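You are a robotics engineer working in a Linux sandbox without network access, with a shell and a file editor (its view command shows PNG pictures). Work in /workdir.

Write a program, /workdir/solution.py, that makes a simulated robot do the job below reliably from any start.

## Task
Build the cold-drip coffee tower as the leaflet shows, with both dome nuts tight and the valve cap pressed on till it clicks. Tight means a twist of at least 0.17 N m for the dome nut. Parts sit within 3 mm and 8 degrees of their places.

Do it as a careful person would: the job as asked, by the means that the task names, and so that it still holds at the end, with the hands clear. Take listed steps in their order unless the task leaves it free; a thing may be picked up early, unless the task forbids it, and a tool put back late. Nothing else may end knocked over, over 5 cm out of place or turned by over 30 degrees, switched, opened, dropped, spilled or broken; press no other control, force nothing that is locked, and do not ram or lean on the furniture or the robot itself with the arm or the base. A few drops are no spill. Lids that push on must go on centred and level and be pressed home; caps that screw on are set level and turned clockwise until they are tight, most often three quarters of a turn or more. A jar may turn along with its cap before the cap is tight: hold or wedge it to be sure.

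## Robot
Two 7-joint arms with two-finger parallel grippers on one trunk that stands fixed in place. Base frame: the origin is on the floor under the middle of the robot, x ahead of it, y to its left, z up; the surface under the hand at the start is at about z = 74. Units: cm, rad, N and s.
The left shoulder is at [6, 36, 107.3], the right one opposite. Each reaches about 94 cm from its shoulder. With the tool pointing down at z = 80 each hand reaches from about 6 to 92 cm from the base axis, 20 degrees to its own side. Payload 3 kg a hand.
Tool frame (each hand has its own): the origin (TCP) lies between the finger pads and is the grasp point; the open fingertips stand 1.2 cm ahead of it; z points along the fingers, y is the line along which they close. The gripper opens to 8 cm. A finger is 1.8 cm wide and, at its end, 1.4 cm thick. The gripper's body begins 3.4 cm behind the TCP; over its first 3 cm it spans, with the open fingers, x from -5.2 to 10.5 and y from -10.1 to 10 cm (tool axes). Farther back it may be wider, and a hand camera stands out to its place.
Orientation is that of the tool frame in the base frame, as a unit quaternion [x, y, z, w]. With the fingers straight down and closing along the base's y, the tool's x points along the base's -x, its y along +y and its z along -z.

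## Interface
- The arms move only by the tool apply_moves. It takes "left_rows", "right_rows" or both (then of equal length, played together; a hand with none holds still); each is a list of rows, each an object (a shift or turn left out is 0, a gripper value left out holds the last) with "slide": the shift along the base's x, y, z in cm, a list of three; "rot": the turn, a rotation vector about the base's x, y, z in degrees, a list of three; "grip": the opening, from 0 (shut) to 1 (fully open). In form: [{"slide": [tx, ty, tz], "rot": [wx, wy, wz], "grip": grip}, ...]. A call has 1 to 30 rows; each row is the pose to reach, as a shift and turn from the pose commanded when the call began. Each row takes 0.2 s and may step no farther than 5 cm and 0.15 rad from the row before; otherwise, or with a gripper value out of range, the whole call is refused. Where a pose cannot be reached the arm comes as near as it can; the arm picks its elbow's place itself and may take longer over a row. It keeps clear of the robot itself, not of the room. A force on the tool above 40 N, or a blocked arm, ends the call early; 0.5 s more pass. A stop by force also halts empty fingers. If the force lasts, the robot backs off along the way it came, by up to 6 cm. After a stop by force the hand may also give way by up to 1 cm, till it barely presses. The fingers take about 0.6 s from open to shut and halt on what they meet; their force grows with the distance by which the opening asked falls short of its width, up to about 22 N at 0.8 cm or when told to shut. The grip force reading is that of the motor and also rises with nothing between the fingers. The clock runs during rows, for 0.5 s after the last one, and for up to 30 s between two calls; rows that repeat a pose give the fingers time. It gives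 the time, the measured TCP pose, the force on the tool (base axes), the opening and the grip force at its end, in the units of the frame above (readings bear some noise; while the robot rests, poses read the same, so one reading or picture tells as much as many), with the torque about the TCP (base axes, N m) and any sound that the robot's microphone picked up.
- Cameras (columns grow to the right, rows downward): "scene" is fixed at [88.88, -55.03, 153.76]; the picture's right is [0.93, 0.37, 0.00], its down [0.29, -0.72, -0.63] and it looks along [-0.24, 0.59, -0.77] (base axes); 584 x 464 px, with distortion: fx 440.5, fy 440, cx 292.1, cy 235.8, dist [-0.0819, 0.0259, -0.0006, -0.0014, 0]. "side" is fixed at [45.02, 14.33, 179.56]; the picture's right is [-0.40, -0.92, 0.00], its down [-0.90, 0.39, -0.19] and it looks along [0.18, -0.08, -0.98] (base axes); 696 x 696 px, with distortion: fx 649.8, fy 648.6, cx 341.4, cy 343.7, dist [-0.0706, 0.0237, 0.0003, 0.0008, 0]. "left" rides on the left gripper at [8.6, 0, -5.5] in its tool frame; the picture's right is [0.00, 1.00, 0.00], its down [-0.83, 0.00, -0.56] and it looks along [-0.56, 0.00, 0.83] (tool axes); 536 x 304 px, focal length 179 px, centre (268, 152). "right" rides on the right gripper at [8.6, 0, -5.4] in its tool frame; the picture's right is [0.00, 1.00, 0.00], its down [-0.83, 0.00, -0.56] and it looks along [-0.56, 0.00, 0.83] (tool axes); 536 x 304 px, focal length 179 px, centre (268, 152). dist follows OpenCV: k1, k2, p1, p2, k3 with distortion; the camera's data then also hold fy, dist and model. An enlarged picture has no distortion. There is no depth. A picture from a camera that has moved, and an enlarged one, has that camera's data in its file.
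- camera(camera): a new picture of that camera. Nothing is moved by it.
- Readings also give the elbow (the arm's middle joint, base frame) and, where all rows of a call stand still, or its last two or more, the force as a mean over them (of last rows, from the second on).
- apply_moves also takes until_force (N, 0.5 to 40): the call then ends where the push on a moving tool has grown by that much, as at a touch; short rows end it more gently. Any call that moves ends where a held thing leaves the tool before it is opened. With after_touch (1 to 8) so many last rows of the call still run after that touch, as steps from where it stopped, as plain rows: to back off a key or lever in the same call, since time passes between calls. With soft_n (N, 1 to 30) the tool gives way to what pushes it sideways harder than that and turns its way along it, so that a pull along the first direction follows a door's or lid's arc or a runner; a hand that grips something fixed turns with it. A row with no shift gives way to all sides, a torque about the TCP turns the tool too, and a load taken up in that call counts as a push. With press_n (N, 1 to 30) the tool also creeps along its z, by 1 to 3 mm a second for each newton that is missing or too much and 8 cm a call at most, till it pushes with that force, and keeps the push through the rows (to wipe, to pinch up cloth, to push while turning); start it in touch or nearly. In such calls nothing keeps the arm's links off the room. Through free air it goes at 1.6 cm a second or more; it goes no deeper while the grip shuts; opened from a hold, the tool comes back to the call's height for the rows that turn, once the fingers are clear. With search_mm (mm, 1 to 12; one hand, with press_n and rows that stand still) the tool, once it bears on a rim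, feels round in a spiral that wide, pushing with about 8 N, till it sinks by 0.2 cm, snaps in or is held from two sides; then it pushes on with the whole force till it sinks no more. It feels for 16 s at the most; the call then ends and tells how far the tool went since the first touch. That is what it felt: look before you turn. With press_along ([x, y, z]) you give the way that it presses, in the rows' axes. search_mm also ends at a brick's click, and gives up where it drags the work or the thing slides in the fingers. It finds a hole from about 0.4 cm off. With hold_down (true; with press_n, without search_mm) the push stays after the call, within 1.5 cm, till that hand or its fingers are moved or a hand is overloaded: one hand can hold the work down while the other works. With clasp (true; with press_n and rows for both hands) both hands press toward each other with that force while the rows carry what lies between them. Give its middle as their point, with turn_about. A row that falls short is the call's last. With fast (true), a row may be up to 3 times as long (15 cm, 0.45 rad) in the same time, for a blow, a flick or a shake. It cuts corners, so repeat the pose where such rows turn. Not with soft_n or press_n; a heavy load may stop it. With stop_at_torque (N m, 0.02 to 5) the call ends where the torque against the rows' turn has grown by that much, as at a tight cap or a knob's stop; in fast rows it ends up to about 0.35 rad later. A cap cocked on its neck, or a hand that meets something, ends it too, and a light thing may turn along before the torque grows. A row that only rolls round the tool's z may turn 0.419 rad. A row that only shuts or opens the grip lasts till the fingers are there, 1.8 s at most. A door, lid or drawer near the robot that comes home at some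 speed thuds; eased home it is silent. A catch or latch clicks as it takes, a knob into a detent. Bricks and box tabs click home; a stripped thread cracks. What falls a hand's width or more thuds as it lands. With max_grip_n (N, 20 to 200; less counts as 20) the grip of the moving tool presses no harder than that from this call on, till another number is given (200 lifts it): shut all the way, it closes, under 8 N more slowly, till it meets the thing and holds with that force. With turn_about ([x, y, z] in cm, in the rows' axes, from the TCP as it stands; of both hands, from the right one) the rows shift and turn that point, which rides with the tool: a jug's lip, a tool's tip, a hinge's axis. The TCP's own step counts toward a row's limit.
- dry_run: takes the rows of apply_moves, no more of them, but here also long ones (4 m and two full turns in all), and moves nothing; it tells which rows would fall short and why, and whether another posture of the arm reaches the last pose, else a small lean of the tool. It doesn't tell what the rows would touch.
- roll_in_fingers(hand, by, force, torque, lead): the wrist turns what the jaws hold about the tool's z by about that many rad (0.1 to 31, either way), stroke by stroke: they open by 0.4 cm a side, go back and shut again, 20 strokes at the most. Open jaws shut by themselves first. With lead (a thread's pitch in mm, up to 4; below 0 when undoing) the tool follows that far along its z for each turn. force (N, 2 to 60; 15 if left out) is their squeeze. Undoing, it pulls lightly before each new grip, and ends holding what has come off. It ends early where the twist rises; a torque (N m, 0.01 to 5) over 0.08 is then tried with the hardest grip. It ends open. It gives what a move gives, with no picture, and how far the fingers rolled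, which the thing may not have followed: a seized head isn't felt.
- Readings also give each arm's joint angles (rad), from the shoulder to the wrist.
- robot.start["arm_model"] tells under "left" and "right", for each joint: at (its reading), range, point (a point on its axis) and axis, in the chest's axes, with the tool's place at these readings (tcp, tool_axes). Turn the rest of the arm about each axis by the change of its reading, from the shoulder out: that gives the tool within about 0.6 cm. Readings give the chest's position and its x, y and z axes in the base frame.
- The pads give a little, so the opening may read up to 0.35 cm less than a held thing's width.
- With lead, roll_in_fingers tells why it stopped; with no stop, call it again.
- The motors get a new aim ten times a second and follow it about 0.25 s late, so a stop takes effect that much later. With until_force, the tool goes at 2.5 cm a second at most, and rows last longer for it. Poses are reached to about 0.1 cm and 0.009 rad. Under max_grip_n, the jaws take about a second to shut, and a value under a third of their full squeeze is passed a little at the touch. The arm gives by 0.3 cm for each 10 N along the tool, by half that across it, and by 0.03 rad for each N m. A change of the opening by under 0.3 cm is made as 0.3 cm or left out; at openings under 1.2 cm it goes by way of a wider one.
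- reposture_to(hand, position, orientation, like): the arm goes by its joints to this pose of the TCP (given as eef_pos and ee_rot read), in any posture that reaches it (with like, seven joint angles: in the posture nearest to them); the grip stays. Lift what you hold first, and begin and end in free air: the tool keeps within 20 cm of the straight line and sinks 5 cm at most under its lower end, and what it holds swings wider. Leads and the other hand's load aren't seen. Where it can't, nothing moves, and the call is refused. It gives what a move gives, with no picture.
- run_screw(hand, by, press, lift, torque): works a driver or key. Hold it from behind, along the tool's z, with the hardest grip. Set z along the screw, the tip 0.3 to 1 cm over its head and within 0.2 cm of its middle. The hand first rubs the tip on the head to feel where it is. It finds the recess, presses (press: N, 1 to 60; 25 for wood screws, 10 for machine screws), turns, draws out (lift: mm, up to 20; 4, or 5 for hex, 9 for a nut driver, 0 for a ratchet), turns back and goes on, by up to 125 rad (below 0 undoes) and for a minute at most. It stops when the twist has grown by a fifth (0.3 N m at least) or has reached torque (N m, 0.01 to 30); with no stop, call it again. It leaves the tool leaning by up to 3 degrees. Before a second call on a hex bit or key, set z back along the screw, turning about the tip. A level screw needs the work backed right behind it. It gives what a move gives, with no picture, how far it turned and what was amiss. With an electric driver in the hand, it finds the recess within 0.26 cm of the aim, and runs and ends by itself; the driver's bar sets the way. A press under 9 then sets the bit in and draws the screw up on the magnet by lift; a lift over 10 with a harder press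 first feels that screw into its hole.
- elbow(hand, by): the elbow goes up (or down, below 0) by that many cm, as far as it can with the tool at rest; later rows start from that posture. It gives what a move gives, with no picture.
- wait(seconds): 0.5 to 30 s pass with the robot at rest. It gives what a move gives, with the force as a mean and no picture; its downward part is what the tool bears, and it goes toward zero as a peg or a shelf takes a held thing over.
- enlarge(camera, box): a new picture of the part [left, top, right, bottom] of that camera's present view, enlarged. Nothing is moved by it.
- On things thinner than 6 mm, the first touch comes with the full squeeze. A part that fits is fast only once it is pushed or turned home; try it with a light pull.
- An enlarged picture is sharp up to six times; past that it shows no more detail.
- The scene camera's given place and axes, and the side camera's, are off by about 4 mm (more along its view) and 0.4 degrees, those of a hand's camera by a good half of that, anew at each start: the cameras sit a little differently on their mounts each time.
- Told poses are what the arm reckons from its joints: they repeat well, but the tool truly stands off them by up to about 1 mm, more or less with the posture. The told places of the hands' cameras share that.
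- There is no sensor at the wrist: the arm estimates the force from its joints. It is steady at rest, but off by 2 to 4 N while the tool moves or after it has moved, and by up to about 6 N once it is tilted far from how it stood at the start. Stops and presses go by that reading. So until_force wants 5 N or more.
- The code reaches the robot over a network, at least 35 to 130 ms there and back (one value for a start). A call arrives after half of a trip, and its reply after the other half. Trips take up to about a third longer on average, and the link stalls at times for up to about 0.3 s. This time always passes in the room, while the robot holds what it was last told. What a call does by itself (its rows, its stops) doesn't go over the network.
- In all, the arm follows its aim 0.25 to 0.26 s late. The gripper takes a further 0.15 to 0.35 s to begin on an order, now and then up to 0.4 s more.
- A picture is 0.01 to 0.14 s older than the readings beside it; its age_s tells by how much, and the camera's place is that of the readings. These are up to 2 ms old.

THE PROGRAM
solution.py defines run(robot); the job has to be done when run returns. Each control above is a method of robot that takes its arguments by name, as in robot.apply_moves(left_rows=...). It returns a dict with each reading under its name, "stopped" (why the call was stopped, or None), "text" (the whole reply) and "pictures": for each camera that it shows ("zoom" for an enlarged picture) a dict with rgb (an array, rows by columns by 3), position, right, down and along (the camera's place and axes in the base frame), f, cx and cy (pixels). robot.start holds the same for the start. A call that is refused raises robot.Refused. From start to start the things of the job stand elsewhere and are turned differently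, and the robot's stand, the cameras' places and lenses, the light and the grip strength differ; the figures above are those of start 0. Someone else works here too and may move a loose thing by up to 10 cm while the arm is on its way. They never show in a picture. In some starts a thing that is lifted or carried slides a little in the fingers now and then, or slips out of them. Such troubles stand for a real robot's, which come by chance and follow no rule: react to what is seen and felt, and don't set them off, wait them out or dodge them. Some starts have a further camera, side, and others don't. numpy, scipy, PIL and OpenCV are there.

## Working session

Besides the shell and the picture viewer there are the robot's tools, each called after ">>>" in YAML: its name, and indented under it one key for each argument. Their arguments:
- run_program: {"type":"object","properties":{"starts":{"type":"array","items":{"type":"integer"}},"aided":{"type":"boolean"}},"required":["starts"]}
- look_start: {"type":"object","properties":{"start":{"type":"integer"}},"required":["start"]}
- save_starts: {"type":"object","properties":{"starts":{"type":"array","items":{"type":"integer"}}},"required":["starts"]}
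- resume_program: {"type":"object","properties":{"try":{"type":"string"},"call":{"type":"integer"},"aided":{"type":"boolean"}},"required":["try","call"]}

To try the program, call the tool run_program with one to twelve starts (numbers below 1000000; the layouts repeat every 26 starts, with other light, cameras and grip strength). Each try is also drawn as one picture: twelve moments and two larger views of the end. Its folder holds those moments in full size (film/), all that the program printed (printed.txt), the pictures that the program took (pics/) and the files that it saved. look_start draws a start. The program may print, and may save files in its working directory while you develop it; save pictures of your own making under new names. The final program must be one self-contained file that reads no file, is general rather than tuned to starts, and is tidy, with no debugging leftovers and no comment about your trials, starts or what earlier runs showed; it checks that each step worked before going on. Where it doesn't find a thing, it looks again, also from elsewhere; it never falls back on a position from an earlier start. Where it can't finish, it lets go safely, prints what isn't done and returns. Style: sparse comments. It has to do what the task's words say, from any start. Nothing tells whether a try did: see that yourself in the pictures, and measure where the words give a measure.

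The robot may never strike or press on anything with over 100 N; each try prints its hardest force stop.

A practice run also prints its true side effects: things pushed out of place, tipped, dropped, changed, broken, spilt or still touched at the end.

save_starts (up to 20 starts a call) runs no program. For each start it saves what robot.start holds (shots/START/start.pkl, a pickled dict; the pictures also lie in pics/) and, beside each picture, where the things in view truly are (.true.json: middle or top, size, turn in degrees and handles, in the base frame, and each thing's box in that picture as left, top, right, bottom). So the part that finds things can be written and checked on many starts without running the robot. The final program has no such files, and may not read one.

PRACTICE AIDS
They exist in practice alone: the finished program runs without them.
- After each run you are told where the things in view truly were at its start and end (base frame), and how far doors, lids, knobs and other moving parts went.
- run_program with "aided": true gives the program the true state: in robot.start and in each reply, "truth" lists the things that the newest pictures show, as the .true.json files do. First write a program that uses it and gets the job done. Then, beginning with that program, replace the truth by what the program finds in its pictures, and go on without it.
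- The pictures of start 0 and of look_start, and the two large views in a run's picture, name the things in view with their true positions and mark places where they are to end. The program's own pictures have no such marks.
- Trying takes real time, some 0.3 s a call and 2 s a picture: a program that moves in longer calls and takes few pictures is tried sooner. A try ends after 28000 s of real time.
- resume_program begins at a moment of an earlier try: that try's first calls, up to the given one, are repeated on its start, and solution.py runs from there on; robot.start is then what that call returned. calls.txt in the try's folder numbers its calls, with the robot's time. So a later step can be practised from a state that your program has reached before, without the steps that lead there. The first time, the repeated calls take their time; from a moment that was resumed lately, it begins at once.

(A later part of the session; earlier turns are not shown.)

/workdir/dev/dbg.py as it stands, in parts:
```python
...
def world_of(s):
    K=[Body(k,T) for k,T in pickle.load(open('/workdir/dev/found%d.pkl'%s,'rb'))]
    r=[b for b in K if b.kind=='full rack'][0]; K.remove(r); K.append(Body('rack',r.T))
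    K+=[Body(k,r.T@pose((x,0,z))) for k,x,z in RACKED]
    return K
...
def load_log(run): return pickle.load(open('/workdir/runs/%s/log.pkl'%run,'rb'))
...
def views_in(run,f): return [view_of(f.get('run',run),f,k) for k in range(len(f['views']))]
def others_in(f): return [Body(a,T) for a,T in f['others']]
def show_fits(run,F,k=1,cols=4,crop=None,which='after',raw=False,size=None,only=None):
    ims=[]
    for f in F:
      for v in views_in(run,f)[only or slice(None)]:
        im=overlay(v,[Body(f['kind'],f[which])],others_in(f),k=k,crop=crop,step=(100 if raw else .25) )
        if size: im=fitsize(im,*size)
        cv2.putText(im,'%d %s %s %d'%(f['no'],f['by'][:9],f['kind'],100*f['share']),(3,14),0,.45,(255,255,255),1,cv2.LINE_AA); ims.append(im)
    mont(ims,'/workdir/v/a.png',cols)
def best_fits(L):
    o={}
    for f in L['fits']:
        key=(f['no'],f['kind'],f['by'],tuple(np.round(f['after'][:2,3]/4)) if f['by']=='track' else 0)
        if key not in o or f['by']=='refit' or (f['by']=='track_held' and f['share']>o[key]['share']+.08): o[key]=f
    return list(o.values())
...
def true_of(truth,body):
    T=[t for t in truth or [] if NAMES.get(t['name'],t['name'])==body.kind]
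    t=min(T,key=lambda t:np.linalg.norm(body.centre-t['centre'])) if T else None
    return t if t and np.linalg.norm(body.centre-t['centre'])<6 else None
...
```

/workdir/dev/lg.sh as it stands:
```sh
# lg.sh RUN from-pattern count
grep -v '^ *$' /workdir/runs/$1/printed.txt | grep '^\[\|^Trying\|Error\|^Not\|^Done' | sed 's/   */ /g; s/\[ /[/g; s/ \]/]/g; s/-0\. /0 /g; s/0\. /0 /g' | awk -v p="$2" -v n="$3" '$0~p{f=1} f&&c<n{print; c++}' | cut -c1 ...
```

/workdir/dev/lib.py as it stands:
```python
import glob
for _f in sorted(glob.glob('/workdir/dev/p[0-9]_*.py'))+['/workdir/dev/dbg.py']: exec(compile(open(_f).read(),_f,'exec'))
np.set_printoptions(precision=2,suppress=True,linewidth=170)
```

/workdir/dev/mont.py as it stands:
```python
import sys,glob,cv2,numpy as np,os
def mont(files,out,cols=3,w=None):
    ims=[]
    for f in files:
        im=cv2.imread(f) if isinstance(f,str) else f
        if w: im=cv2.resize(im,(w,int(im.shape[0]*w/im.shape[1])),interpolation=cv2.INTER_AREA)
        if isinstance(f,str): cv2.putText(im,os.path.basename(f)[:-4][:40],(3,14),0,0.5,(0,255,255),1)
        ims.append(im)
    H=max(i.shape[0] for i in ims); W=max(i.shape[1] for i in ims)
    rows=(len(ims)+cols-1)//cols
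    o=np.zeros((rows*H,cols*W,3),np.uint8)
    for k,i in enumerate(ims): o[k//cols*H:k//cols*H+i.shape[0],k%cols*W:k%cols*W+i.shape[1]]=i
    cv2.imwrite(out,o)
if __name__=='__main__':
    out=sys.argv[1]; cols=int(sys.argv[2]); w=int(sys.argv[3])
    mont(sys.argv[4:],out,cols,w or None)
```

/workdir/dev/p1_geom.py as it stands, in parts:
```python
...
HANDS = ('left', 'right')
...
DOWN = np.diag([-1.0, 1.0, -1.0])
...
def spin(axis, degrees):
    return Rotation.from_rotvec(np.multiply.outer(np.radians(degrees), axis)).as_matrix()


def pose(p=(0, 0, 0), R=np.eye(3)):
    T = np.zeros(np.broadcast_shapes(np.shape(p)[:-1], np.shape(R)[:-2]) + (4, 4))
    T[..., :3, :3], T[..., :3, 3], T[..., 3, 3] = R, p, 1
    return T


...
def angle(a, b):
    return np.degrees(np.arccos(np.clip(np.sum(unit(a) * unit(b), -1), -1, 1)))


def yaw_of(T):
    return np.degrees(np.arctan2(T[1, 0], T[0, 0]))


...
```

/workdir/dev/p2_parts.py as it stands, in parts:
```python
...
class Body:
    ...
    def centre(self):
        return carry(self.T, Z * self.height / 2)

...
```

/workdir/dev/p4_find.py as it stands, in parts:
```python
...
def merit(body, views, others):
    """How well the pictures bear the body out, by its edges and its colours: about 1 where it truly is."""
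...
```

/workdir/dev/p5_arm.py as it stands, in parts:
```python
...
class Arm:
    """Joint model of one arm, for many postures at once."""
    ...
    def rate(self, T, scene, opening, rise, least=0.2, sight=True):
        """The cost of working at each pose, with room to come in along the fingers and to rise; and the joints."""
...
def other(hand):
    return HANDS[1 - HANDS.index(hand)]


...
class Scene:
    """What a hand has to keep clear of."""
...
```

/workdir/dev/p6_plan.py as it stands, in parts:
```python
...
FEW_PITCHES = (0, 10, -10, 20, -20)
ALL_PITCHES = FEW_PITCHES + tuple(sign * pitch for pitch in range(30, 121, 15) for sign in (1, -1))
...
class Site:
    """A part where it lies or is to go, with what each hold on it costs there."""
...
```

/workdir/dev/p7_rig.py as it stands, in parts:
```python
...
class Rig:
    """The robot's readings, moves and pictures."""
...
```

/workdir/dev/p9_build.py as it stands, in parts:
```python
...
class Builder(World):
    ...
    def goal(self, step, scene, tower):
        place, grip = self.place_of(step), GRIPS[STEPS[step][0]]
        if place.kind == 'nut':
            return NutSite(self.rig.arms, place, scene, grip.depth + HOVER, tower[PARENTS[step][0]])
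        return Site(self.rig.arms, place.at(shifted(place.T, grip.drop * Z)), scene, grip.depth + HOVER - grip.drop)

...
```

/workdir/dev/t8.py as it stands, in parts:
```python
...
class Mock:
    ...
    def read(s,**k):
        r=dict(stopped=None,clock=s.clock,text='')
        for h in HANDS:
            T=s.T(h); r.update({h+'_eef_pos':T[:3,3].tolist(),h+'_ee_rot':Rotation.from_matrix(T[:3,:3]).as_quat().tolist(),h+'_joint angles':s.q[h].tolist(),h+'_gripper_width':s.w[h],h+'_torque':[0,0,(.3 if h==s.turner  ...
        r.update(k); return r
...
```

```bash
cd /workdir && for s in 2 10 4; do echo == $s; sh dev/lg.sh 021_start$s 'STEP 13' 34 165 | grep -v track_base; done
```

```text
== 2
[694 1105s] STEP 13 tank real 1318
[694 1105s] pick tank [43.98 16.34 78.8] tilt 0 right cost 0.3 lean 0/0 hold [0 0 8.] to [67.97 -3.35 97.52]
[698 1112s] refit tank v2 merit 1.19 share 0.50 moved [0.08 0.08 -0.05] ERR [-0.04 0.02 -0.05] tilt 0.0/0
[702 1118s] feel 10 met False left [-0.03 0.11 0.08] F [-0.9, -1.4, -1.6]
[709 1123s] held tank shares [36, 17, 18, 19, 13, 17, 13, 8, 14] slid(tool) [-0.03 0.08 -0.] swung [-0.11 -0.36 0.] w 5.74 v2 ERR [-0.05 0.01 -0.09] tilt 0.4/0
[714 1129s] held tank shares [45, 39, 22, 23, 13, 22, 21, 13, 15] slid(tool) [0.04 0.02 0.] swung [-0.1 0.11 -0.] w 5.74 v2 ERR [-0.09 -0.07 -0.12] tilt 0.2/1
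[714 1129s] track shelf v2 share 0.59 moved [-0.11 -0.03 0.] turn [-0.06 0.3 -0.53] ERR [-0.03 -0.02 -0.08] tilt 0.2/0 yaw -0.1
[717 1130s] held tank shares [46, 24, 20, 23, 16, 21, 22, 15, 14] slid(tool) [0.03 0.01 0.01] swung [0.14 -0.17 0.] w 5.74 v2 ERR [-0.04 -0.02 -0.15] tilt 0.5/0
[717 1130s] track shelf v2 share 0.60 moved [0.03 -0.03 -0.] turn [0.02 0 -0.11] ERR [0 -0.05 -0.08] tilt 0.2/0 yaw -0.2
[721 1137s] feel 8 met True left [0 -0.02 0.49] F [0.4, -1.5, -1.2]
[725 1140s] verify tank v2 share 0.45 moved [0.02 0.03 -0.01] turn [-0.53 0.13 0.] ERR [0.02 -0.02 -0.09] tilt 0.5/0
[726 1143s] STEP 14 needle real 1340
[726 1143s] pick needle [72.34 -37.88 79.8] tilt 0 right cost 1.1 lean 0/0 hold [0 0 10.2] to [68.01 -3.4 98.72]
[729 1146s] refit needle v2 merit 1.05 share 0.17 moved [-0.14 -0.18 0.] ERR [-0.1 -0.26 -0.] tilt 0.0/0
[733 1151s] feel 10 met False left [0.05 0 0.09] F [-0.3, -1.8, -2.2]
[740 1156s] held needle shares [24, 21, 25, 20, 17, 23, 17, 14, 21] slid(tool) [0 0.01 0.08] swung [-0.21 1.45 -0.] w 1.14 v2 ERR [-0.21 -0.35 -0.09] tilt 1.6/0
[745 1162s] held needle shares [47, 36, 40, 38, 29, 40, 30, 27, 28] slid(tool) [-0.02 -0.05 0.01] swung [1.03 -0.34 -0.] w 1.14 v2 ERR [0.03 -0.36 -0.15] tilt 1.4/2
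[745 1162s] track tank v2 share 0.49 moved [-0.03 -0.12 -0.] turn [-0.53 0.03 0.] ERR [0.02 -0.12 -0.08] tilt 1.1/0
[748 1163s] held needle shares [52, 47, 49, 45, 39, 46, 38, 35, 39] slid(tool) [0 0 0.01] swung [0.18 0.41 -0.] w 1.14 v2 ERR [0.09 -0.43 -0.12] tilt 0.5/1
[748 1163s] track tank v2 share 0.50 moved [0.05 -0.05 -0.] turn [-0.12 -0.09 0.] ERR [0.07 -0.17 -0.08] tilt 1.2/0
[752 1173s] feel 8 met True left [-0.02 0.01 0.47] F [0.9, -2.7, -1.0]
[756 1176s] verify needle v2 share 0.46 moved [0.13 0.12 -0.15] turn [-1.14 1.02 0.] ERR [0.1 0.31 -0.23] tilt 1.5/6
[757 1180s] STEP 15 lid real 1360
[757 1180s] pick lid [46.08 0.43 74.8] tilt 0 right cost 0.9 lean 0/0 hold [0 0 1.95] to [68.05 -3.37 106.42]
[761 1185s] refit lid v2 merit 1.23 share 0.47 moved [0.18 -0.02 0.] ERR [0.06 -0.09 0.] tilt 0.0/0
[765 1191s] feel 10 met False left [-0.01 0.04 0.] F [1.4, -0.6, -0.6]
[770 1195s] held lid shares [46, 46, 51, 51, 25, 32, 16, 19, 16] slid(tool) [0.01 0.03 0.11] swung [0.38 0.23 -0.] w 5.66 v2 ERR [0.12 -0.03 -0.12] tilt 0.8/0
[775 1200s] held lid shares [52, 48, 49, 20, 20, 32, 16, 14, 16] slid(tool) [-0.06 0 -0.01] swung [-0.24 0.73 0.01] w 5.66 v2 ERR [0.04 -0.1 -0.07] tilt 0.7/1
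[775 1200s] track needle v2 share 0.49 moved [-0.19 0.07 -0.] turn [-0.46 -0.77 0.] ERR [-0.12 0.56 -0.08] tilt 1.6/6
[775 1200s] track tank v2 share 0.49 moved [-0.05 -0.08 0.] turn [0.36 -0.07 -0.] ERR [-0.02 -0.07 -0.08] tilt 0.8/0
[778 1202s] held lid shares [54, 41, 52, 16, 25, 41, 18, 13, 20] slid(tool) [0.01 0 0.05] swung [-0.16 0.01 0.] w 5.66 v2 ERR [0.02 -0.06 -0.11] tilt 0.4/1
== 10
[724 1122s] STEP 13 tank real 1299
[724 1122s] pick tank [81.37 7.13 79.62] tilt 0 left cost 1.0 lean 10/10 hold [0 0 8.] to [63.41 -3.02 97.52]
[727 1128s] refit tank v2 merit 0.78 share 0.65 moved [0.15 -0.04 -0.06] ERR [0.02 -0.11 -0.04] tilt 0.0/0
[731 1134s] feel 10 met False left [-0.08 0.05 -0.02] F [-0.5, -2.6, -2.2]
[738 1140s] held tank shares [46, 31, 19, 19, 16, 17, 17, 14, 15] slid(tool) [-0.01 -0.11 -0.02] swung [-0.2 -0.12 -0.] w 5.68 v2 ERR [0.01 -0.04 -0.02] tilt 0.3/0
[746 1150s] held tank shares [48, 34, 21, 24, 22, 17, 22, 16, 14] slid(tool) [0.06 -0.01 0.04] swung [-0.02 -0.02 -0.] w 5.68 v2 ERR [0.01 -0.05 -0.09] tilt 0.1/0
[746 1150s] track shelf v2 share 0.70 moved [0.04 0.02 0.] turn [-4.12 -1.62 -0.47] ERR [0 -0.12 -0.08] tilt 0.3/0 yaw 0.1
[749 1152s] held tank shares [49, 27, 21, 25, 21, 17, 24, 14, 18] slid(tool) [-0.05 0.01 -0.03] swung [0.03 -0.09 0.] w 5.68 v2 ERR [0.03 -0.04 0.03] tilt 0.5/0
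[749 1152s] track shelf v2 share 0.71 moved [0.01 0.01 0.] turn [-0.37 -0.17 0.08] ERR [0 -0.11 -0.08] tilt 0.2/0 yaw 0.2
[753 1158s] feel 8 met True left [0.02 0.01 0.57] F [-1.0, -3.5, -1.6]
[757 1161s] verify tank v2 share 0.51 moved [0.07 0 0.04] turn [0.55 -0.12 0.] ERR [0.07 -0.01 -0.04] tilt 0.6/0
[758 1168s] STEP 14 needle real 1332
[758 1168s] pick needle [75.31 -37.22 79.8] tilt 0 right cost 0.8 lean 0/0 hold [0 0 10.2] to [63.46 -3.26 98.72]
[761 1171s] refit needle v2 merit 1.15 share 0.34 moved [-0.15 -0.15 0.] ERR [-0.24 -0.07 -0.] tilt 0.0/0
[765 1176s] feel 10 met False left [0.03 0.04 -0.03] F [0.7, 0.5, -1.1]
[772 1181s] held needle shares [30, 26, 33, 28, 25, 34, 22, 23, 31] slid(tool) [0 0.01 -0.01] swung [-0.24 -0.58 -0.] w 1.10 v2 ERR [-0.27 -0.07 0.] tilt 0.7/1
[777 1187s] held needle shares [52, 45, 56, 49, 39, 53, 43, 34, 51] slid(tool) [-0.01 0 0.18] swung [0.34 -1.06 0.01] w 1.10 v2 ERR [-0.14 -0.13 -0.06] tilt 1.1/1
[777 1187s] track tank v2 share 0.56 moved [-0.11 -0.14 0.] turn [-1.61 -0.15 0.] ERR [-0.05 -0.02 -0.08] tilt 1.1/0
[780 1188s] held needle shares [49, 46, 52, 44, 41, 50, 35, 32, 43] slid(tool) [-0.01 0.01 0.02] swung [0.03 -0.24 0.] w 1.10 v2 ERR [-0.15 -0.05 -0.07] tilt 0.3/2
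[780 1188s] track tank v2 share 0.54 moved [-0.01 -0.01 -0.] turn [-0.25 0.05 0.] ERR [-0.06 -0.03 -0.08] tilt 1.3/0
[785 1199s] feel 8 met True left [0 0.06 0.49] F [1.4, 0.6, -1.2]
[789 1202s] verify needle v2 share 0.52 moved [0.03 0.08 -0.01] turn [-0.73 1.18 -0.] ERR [-0.12 -0.39 -0.09] tilt 1.4/5
[791 1207s] STEP 15 lid real 1356
[791 1207s] pick lid [55.85 15.25 74.8] tilt 0 left cost 0.9 lean 0/0 hold [0 0 1.95] to [63.46 -3.14 106.42]
[794 1214s] refit lid v2 merit 1.36 share 0.54 moved [0.17 0.01 0.] ERR [0.02 -0.04 0.] tilt 0.0/0
[798 1219s] feel 10 met False left [-0.01 -0.08 -0.01] F [-0.6, -3.0, 0.4]
[805 1225s] held lid shares [55, 50, 53, 50, 26, 34, 24, 21, 25] slid(tool) [0 -0.02 0.04] swung [0.02 -0.22 0.] w 5.28 v2 ERR [0.06 -0.07 -0.04] tilt 0.2/0
[810 1230s] held lid shares [52, 48, 40, 24, 20, 30, 15, 17, 17] slid(tool) [0.02 0.02 -0.05] swung [0.29 0.1 -0.] w 5.28 v2 ERR [0.1 -0.09 -0.05] tilt 0.5/0
[810 1230s] track needle v2 share 0.45 moved [-0.01 -0.03 -0.] turn [0.06 0.06 -0.] ERR [-0.12 -0.54 -0.08] tilt 1.4/5
[810 1230s] track tank v2 share 0.56 moved [0.04 0.1 0.] turn [1.74 0.21 0.] ERR [-0.01 -0.05 -0.07] tilt 0.4/0
[813 1232s] held lid shares [51, 47, 43, 25, 24, 29, 21, 21, 16] slid(tool) [-0.02 -0.01 0.04] swung [0.12 -0.12 0.] w 5.28 v2 ERR [0.07 -0.08 -0.06] tilt 0.2/0
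== 4
[774 1182s] STEP 13 tank real 1363
[774 1182s] pick tank [74.55 2.03 78.74] tilt 0 left cost 6.4 lean 30/30 hold [0.2 0.35 9.49] to [63.66 -1.63 97.52]
[777 1187s] refit tank v2 merit 1.07 share 0.49 moved [-0.15 -0.04 0.03] ERR [-0.09 -0.01 -0.03] tilt 0.0/0
[781 1192s] feel 10 met False left [-0.01 0 -0.07] F [1.9, 0.5, 1.6]
[788 1198s] held tank shares [47, 47, 34, 28, 16, 18, 24, 17, 20] slid(tool) [-0.04 -0.07 0.01] swung [-0.2 -0.23 0.24] w 5.74 v2 ERR [-0.09 -0.05 0.03] tilt 0.4/1
[795 1209s] held tank shares [45, 20, 20, 26, 18, 21, 20, 14, 15] slid(tool) [-0.01 -0.01 0.01] swung [-0.11 0.48 0.09] w 5.74 v2 ERR [-0.14 0.03 -0.02] tilt 0.4/0
[795 1209s] track shelf v2 share 0.70 moved [-0.26 0.09 0.] turn [0.05 -0.01 0.04] ERR [-0.05 0.05 -0.08] tilt 0.1/0 yaw -0.3
[798 1211s] held tank shares [46, 17, 21, 26, 16, 24, 22, 16, 13] slid(tool) [-0.04 0 0.04] swung [-0.1 -0.31 0.04] w 5.74 v2 ERR [-0.22 -0.03 -0.01] tilt 0.1/0
[798 1211s] track shelf v2 share 0.70 moved [-0.02 -0.03 -0.] turn [0.03 0.1 0.01] ERR [-0.07 0.02 -0.08] tilt 0.1/0 yaw -0.3
[801 1216s] feel 8 met True left [-0.04 -0.04 0.56] F [0.8, -0.4, -0.7]
[805 1220s] verify tank v2 share 0.48 moved [0.03 -0.01 0.05] turn [0.17 0.16 -0.] ERR [-0.14 0.02 -0.03] tilt 0.2/0
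[806 1224s] STEP 14 needle real 1387
[806 1224s] pick needle [74.99 -34.32 79.8] tilt 0 right cost 0.8 lean 0/0 hold [0 0 10.2] to [63.66 -1.63 98.72]
[810 1232s] refit needle v2 merit 0.99 share 0.55 moved [0.04 0.21 0.] ERR [0.04 0.28 -0.] tilt 0.0/0
[812 1236s] feel 10 met False left [-0.02 -0.03 0.02] F [0.3, 0.0, 2.2]
[817 1239s] held needle shares [51, 39, 55, 43, 33, 54, 36, 27, 50] slid(tool) [0 0.01 0.02] swung [0.09 -0.8 0.] w 1.11 v2 ERR [0.05 0.13 -0.01] tilt 0.8/0
[822 1245s] held needle shares [46, 25, 35, 44, 25, 35, 36, 23, 32] slid(tool) [0 0 0.06] swung [-0.16 -0.44 -0.] w 1.11 v2 ERR [-0.08 0.19 0.05] tilt 0.7/1
[822 1245s] track tank v2 share 0.55 moved [0.22 -0.02 0.] turn [-1.05 -0.02 -0.] ERR [0.03 0.02 -0.08] tilt 0.9/0
[825 1246s] held needle shares [45, 24, 33, 41, 19, 33, 35, 16, 33] slid(tool) [-0.01 -0.01 -0.08] swung [0.13 -0.19 0.] w 1.11 v2 ERR [-0.07 0.1 -0.02] tilt 0.6/1
[825 1246s] track tank v2 share 0.54 moved [0.05 0.01 -0.] turn [-0.12 -0.17 -0.] ERR [0.08 0.03 -0.08] tilt 1.0/0
[830 1257s] feel 8 met True left [0 -0.01 0.63] F [1.2, -0.6, 1.9]
[834 1260s] verify needle v2 share 0.58 moved [0.06 -0.02 -0.02] turn [0.38 0.68 0.] ERR [0.04 0.07 -0.1] tilt 0.8/2
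[837 1269s] STEP 15 lid real 1412
[837 1269s] pick lid [51.85 7.54 74.8] tilt 0 left cost 0.9 lean 0/0 hold [0 0 1.95] to [63.61 -1.61 106.42]
[841 1274s] refit lid v2 merit 1.35 share 0.52 moved [0.06 0.04 0.] ERR [0.01 0.09 0.] tilt 0.0/0
[843 1278s] feel 10 met False left [0.05 -0.01 -0.07] F [-0.6, -0.2, 0.5]
[850 1284s] held lid shares [57, 51, 56, 52, 22, 35, 21, 19, 19] slid(tool) [-0.01 -0.01 0.05] swung [-0.01 -0.25 -0.] w 5.70 v2 ERR [0.01 0.07 -0.08] tilt 0.4/0
[855 1290s] held lid shares [53, 52, 48, 20, 22, 31, 19, 15, 14] slid(tool) [0 -0.03 -0.09] swung [0.16 1.15 -0.] w 5.70 v2 ERR [-0.04 -0.02 0.04] tilt 1.1/0
[855 1290s] track needle v2 share 0.63 moved [-0.01 -0.1 -0.] turn [0.54 0.12 0.] ERR [-0.04 -0.04 -0.08] tilt 1.2/2
[855 1290s] track tank v2 share 0.55 moved [-0.09 0.02 0.] turn [1.16 0.08 -0.] ERR [-0.08 0.04 -0.08] tilt 0.2/0
[858 1291s] held lid shares [54, 50, 44, 22, 24, 29, 18, 15, 14] slid(tool) [-0.03 0.01 0.02] swung [-0.05 0.07 -0.] w 5.70 v2 ERR [-0.09 0.01 0.05] tilt 0.1/1
[858 1291s] track needle v2 share 0.62 moved [0.03 0.03 -0.] turn [-0.11 0.25 0.] ERR [-0.01 -0.01 -0.08] tilt 1.3/2
```

```bash
cd /workdir && python3 - <<'E'
exec(open('/workdir/dev/lib.py').read())
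F=[]
for s in (2,10):
    run='021_start%d'%s; L=load_log(run); B=[f for f in best_fits(L) if f['kind']=='needle']
    for f in (B[0],B[2],B[4],B[5]): f['run']=run; F.append(f)
show_fits(None,F,k=2,cols=8,crop=25,size=(190,330))
E
```

```text
(no output)
```

View /workdir/v/a.png

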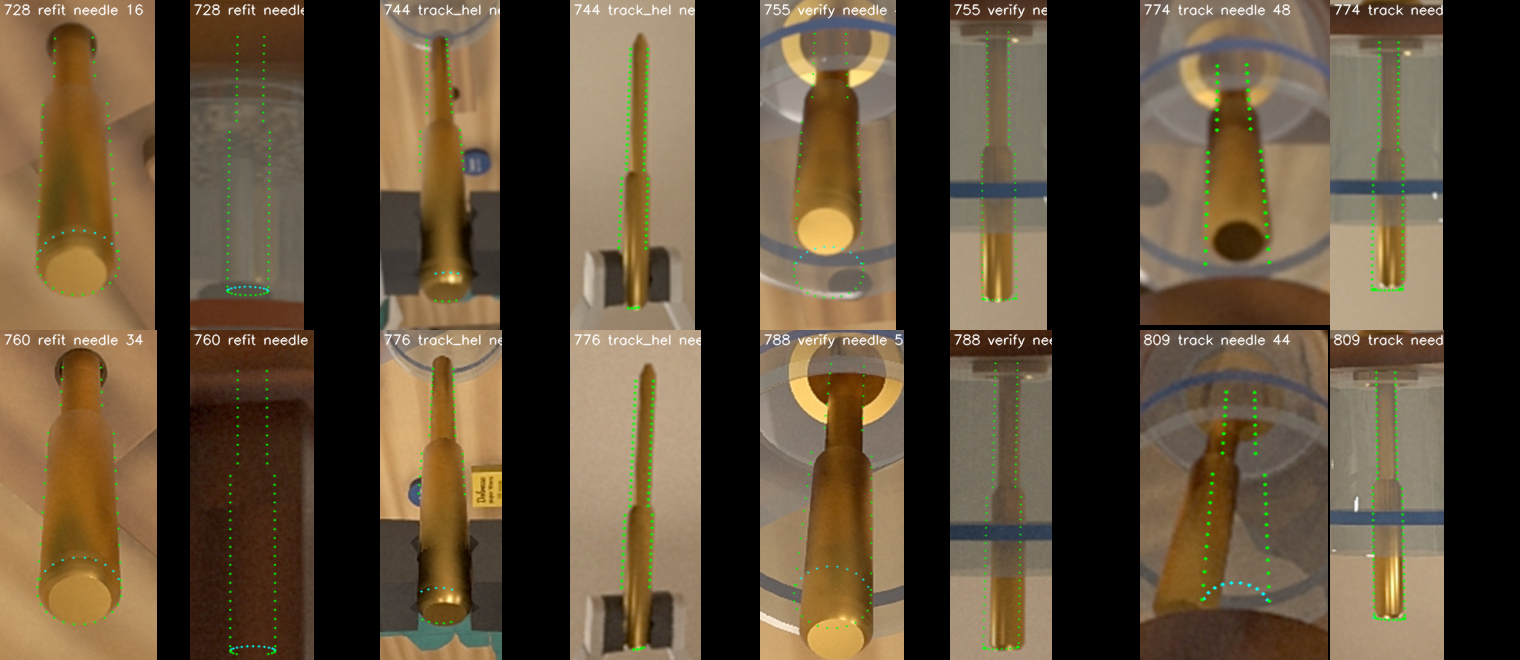

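```bash
cd /workdir && python3 - <<'E'
exec(open('/workdir/dev/lib.py').read())
from collections import defaultdict
S=defaultdict(list)
for run in sorted(glob.glob('/workdir/runs/02[01]_*')):
    run=os.path.basename(run)
    if not os.path.exists('/workdir/runs/%s/log.pkl'%run): continue
    for f in best_fits(load_log(run)):
        if f['by']=='verify':
            b=Body(f['kind'],f['after']); V=views_in(run,f); t=true_of(f['truth'],b)
            S[f['kind']].append('%d/%d%s'%(100*f['share'],100*merit(b,V[:1],others_in(f)),'!' if t and t['tilt']>8 else ''))
for k,v in S.items(): print(k,' '.join(v))
E
sh dev/lg.sh 021_start2 'STEP 15' 26 170 | tail -16
```

```text
flask 50/81 33/76 42/75 52/96 56/98 47/86 57/96 61/92
funnel 64/101 57/106 71/98 74/103 72/103 64/75 78/111
lower post 69/119 67/127 59/119 48/134 57/118 70/145 75/136 72/147 67/130 65/143 69/126 64/136 70/124 59/136
shelf 76/110 69/118 51/88 73/131 72/125 77/112 67/119 73/119 71/135 78/115 71/118 77/104 68/115
glass 50/48 39/63 53/60 48/51 52/80 50/83 51/73
filter 44/81 47/69 49/77 46/74 40/52 41/73 49/72
sieve 53/125 61/117 63/120 68/119 62/122 65/121 71/123
upper post 59/111 61/105 55/106 65/116 69/113 66/113 64/99 63/112 74/105 54/99 67/111 56/99
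nut 70/90 89/88 70/135 70/140 64/111 72/131 73/144 52/95 65/124 68/139
tank 50/103 44/107 47/88
needle 52/83 46/72 57/113
lid 36/55! 65/114
cap 66/119
[778 1202s] track needle v2 share 0.51 moved [0.02 -0.04 0.] turn [0.21 0.11 0.] ERR [-0.1 0.52 -0.08] tilt 1.4/6
[778 1202s] track tank v2 share 0.46 moved [0.03 -0.12 0.] turn [0.05 -0.01 0.] ERR [0.01 -0.18 -0.08] tilt 0.8/0
[782 1207s] feel 8 met True left [0.02 0 1.46] F [-0.7, -1.2, -0.6]
[784 1207s] held lid shares [18, 20, 21, 23, 18, 17, 30, 22, 28] slid(tool) [-0.02 0.01 1.11] swung [-0.05 -3.32 -0.01] w 5.40 v2 ERR [0.14 0.37 -1.43] tilt 3.2/75
[788 1211s] verify lid v2 share 0.36 moved [-0.04 -0.04 -0.14] turn [3.19 0.58 -0.01] ERR [-0.01 -0.48 -1.62] tilt 3.2/82
[789 1215s] STEP 16 cap real 1381
[789 1215s] pick cap [53.47 -4.23 74.9] tilt 0 right cost 2.1 lean 10/10 hold [0 0 1.75] to [68.02 -3.19 108.52]
[794 1226s] refit cap v2 merit 1.32 share 0.56 moved [0 0.03 0.] 
[798 1231s] feel 10 met False left [0.08 -0.04 -0.07] F [0.4, -1.9, -1.4]
[805 1236s] held cap shares [46, 46, 9] slid(tool) [-0.01 0 -0.] swung [-0.05 0.1 0.01] w 2.39 v2 
[809 1243s] track_base base v1 share 0.65 moved [-0.03 -0.21 0.] turn [0 0 -0.05] ERR [-0.02 -0.01 -0.08] tilt 0.0/0 yaw -0.4
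[811 1243s] held cap shares [44, 29, 11] slid(tool) [0 0 0.09] swung [0.03 -0.02 -0.01] w 2.39 v2 
[811 1243s] track needle v2 share 0.36 moved [0.02 -0.01 -0.] turn [-0.05 -0.14 0.] ERR [-0.02 0.3 -0.08] tilt 1.5/6
[814 1245s] held cap shares [41, 16, 8] slid(tool) [-0.04 0 -0.06] swung [0.02 -0.03 -0.] w 2.39 v2 
[814 1245s] track needle v2 share 0.33 moved [0.09 -0.03 0.] turn [0.14 0.22 -0.] ERR [-0.03 0.37 -0.08] tilt 1.4/8
[817 1247s] apply_moves ['stops so far: 1, the hardest at 44 N', 'stopped in row 1 (right hand): the force on the tool passed its limit at 44 N (the readings are from aft
```

```bash
cd /workdir && cat >> dev/dbg.py <<'E'
def builder_of(run,step,n=0):
    S=[s for s in load_log(run)['states'] if len(s['tower'])-1==step][n]
    B=Builder.__new__(Builder); B.rig=Rig.__new__(Rig); B.rig.arms={h:Arm(S['start'],h) for h in HANDS}
    B.tower,B.loose,B.fixtures=([Body(k,T) for k,T in S[x]] for x in ('tower','loose','fixtures')); B.clutter=S['clutter']; B.held={}; B.missing=S['missing']
    return B
E
python3 - <<'E'
exec(open('/workdir/dev/lib.py').read())
for s in range(20):
    K=world_of(s); lf=[b for b in K if b.kind=='leaflet'][0]
    print(s,K[0].centre[:2].round(0),'yaw %.0f'%(yaw_of(K[0].T)%180),'leaflet',lf.T[:2,3].round(0),'%.0f'%yaw_of(lf.T), ' '.join('%s(%.0f,%.0f,t%d)'%(b.kind,*b.centre[:2],angle(b.T[:3,2],Z)) for b in K if b.kind in('tank','glass')))
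B=builder_of('021_start0',11)
for step in (11,12):
    sc=Scene(B.tower+B.loose+B.fixtures,clutter=B.clutter); g=B.goal(step,sc,B.tower); print(g.part.centre)
    for h in HANDS:
        helper=B.rig.arms[other(h)]
        P=list(product((3.5, 5), range(0, 360, 90), (90, -90, 75, -75, 60, -60)))
        holds = np.array([pose(height * Z, spin(Z, turn) @ spin(Y, pitch) @ DOWN) for height, turn, pitch in P])
        costs, q = helper.rate(g.post.T @ holds, g.scene, 3.2, 0.5, sight=False)
        print(h,'helper',[(P[k],round(float(costs[k]),1)) for k in np.argsort(costs)[:5] if np.isfinite(costs[k])])
        for p in (FEW_PITCHES,ALL_PITCHES):
            c=Site.rate(g,h,p,sc)[0]; print('   alone',np.isfinite(c).sum(1), 'with',g.rate(h,p,sc)[0].min())
E
```

```text
0 [71. -1.] yaw 21 leaflet [96. -1.] 5 tank(61,39,t0) glass(90,31,t0)
1 [77. -4.] yaw 95 leaflet [100.   2.] 5 tank(69,27,t0) glass(86,17,t55)
2 [68. -3.] yaw 8 leaflet [91.  5.] -10 tank(44,16,t0) glass(71,36,t0)
3 [57. -3.] yaw 90 leaflet [93.  2.] 1 tank(78,-7,t0) glass(69,-6,t0)
4 [64. -2.] yaw 90 leaflet [89. -3.] -0 tank(75,2,t0) glass(80,28,t0)
5 [65. -1.] yaw 88 leaflet [93. -6.] 1 tank(78,-2,t0) glass(57,25,t0)
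6 [73. -3.] yaw 57 leaflet [ 98. -11.] 8 tank(88,18,t90) glass(70,34,t0)
7 [73. -4.] yaw 92 leaflet [102. -14.] 6 tank(86,-1,t0) glass(55,27,t0)
8 [ 75. -10.] yaw 169 leaflet [99. -1.] 7 tank(79,4,t0) glass(93,28,t0)
9 [62.  2.] yaw 85 leaflet [92. -7.] 5 tank(76,-6,t0) glass(87,20,t0)
10 [63. -3.] yaw 22 leaflet [98. -9.] -6 tank(81,7,t0) glass(81,28,t87)
11 [65.  6.] yaw 45 leaflet [91.  9.] -2 tank(77,25,t0) glass(40,39,t0)
12 [68.  2.] yaw 87 leaflet [98. -5.] 4 tank(89,21,t90) glass(86,36,t0)
13 [ 60. -15.] yaw 90 leaflet [ 95. -12.] -1 tank(81,-3,t0) glass(59,3,t0)
14 [70. -5.] yaw 91 leaflet [96.  4.] -2 tank(49,16,t0) glass(81,4,t0)
15 [47. -4.] yaw 103 leaflet [ 93. -13.] -3 tank(65,-6,t0) glass(73,26,t0)
16 [64. 15.] yaw 90 leaflet [94.  8.] -4 tank(54,10,t0) glass(86,48,t90)
17 [76.  7.] yaw 85 leaflet [97. -6.] -5 tank(95,29,t90) glass(59,25,t0)
18 [68. -9.] yaw 91 leaflet [98. -3.] 4 tank(90,25,t0) glass(81,8,t50)
19 [74. -3.] yaw 88 leaflet [102.   7.] 3 tank(54,14,t0) glass(63,22,t89)
[ 76.77   1.81 101.02]
left helper []
   alone [0 0 3 0 0] with inf
   alone [0 0 3 0 0 0 0 2 2 5 6 4 4 3 3 0 0 0 0] with inf
right helper [((5, 270, 60), 5.4), ((5, 270, 75), 5.9), ((3.5, 90, -90), 7.5), ((3.5, 270, 90), 7.5), ((5, 90, -90), 7.5)]
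   alone [0 0 0 0 0] with inf
   alone [0 0 0 0 0 0 0 0 0 1 2 3 3 0 0 0 0 0 0] with inf
[ 64.09  -3.11 101.02]
left helper [((5, 180, 60), 5.6), ((5, 270, 60), 5.7), ((5, 180, 75), 5.9), ((5, 0, 75), 6.0), ((3.5, 0, 75), 7.0)]
   alone [21  7  6  2  1] with 2.585767857236329
   alone [21  7  6  2  1  0  0  2  2  4  5 11  5  7  2  1  0  0  0] with 2.585767857236329
right helper [((5, 270, 60), 4.4), ((5, 180, 60), 5.6), ((3.5, 270, 75), 5.9), ((5, 270, 75), 5.9), ((5, 180, 75), 5.9)]
   alone [21  7  9  4  4] with 2.3429015596379266
   alone [21  7  9  4  4  1  1  2  0  5  2 12  7 11  5  0  1  0  0] with 2.3429015596379266
```

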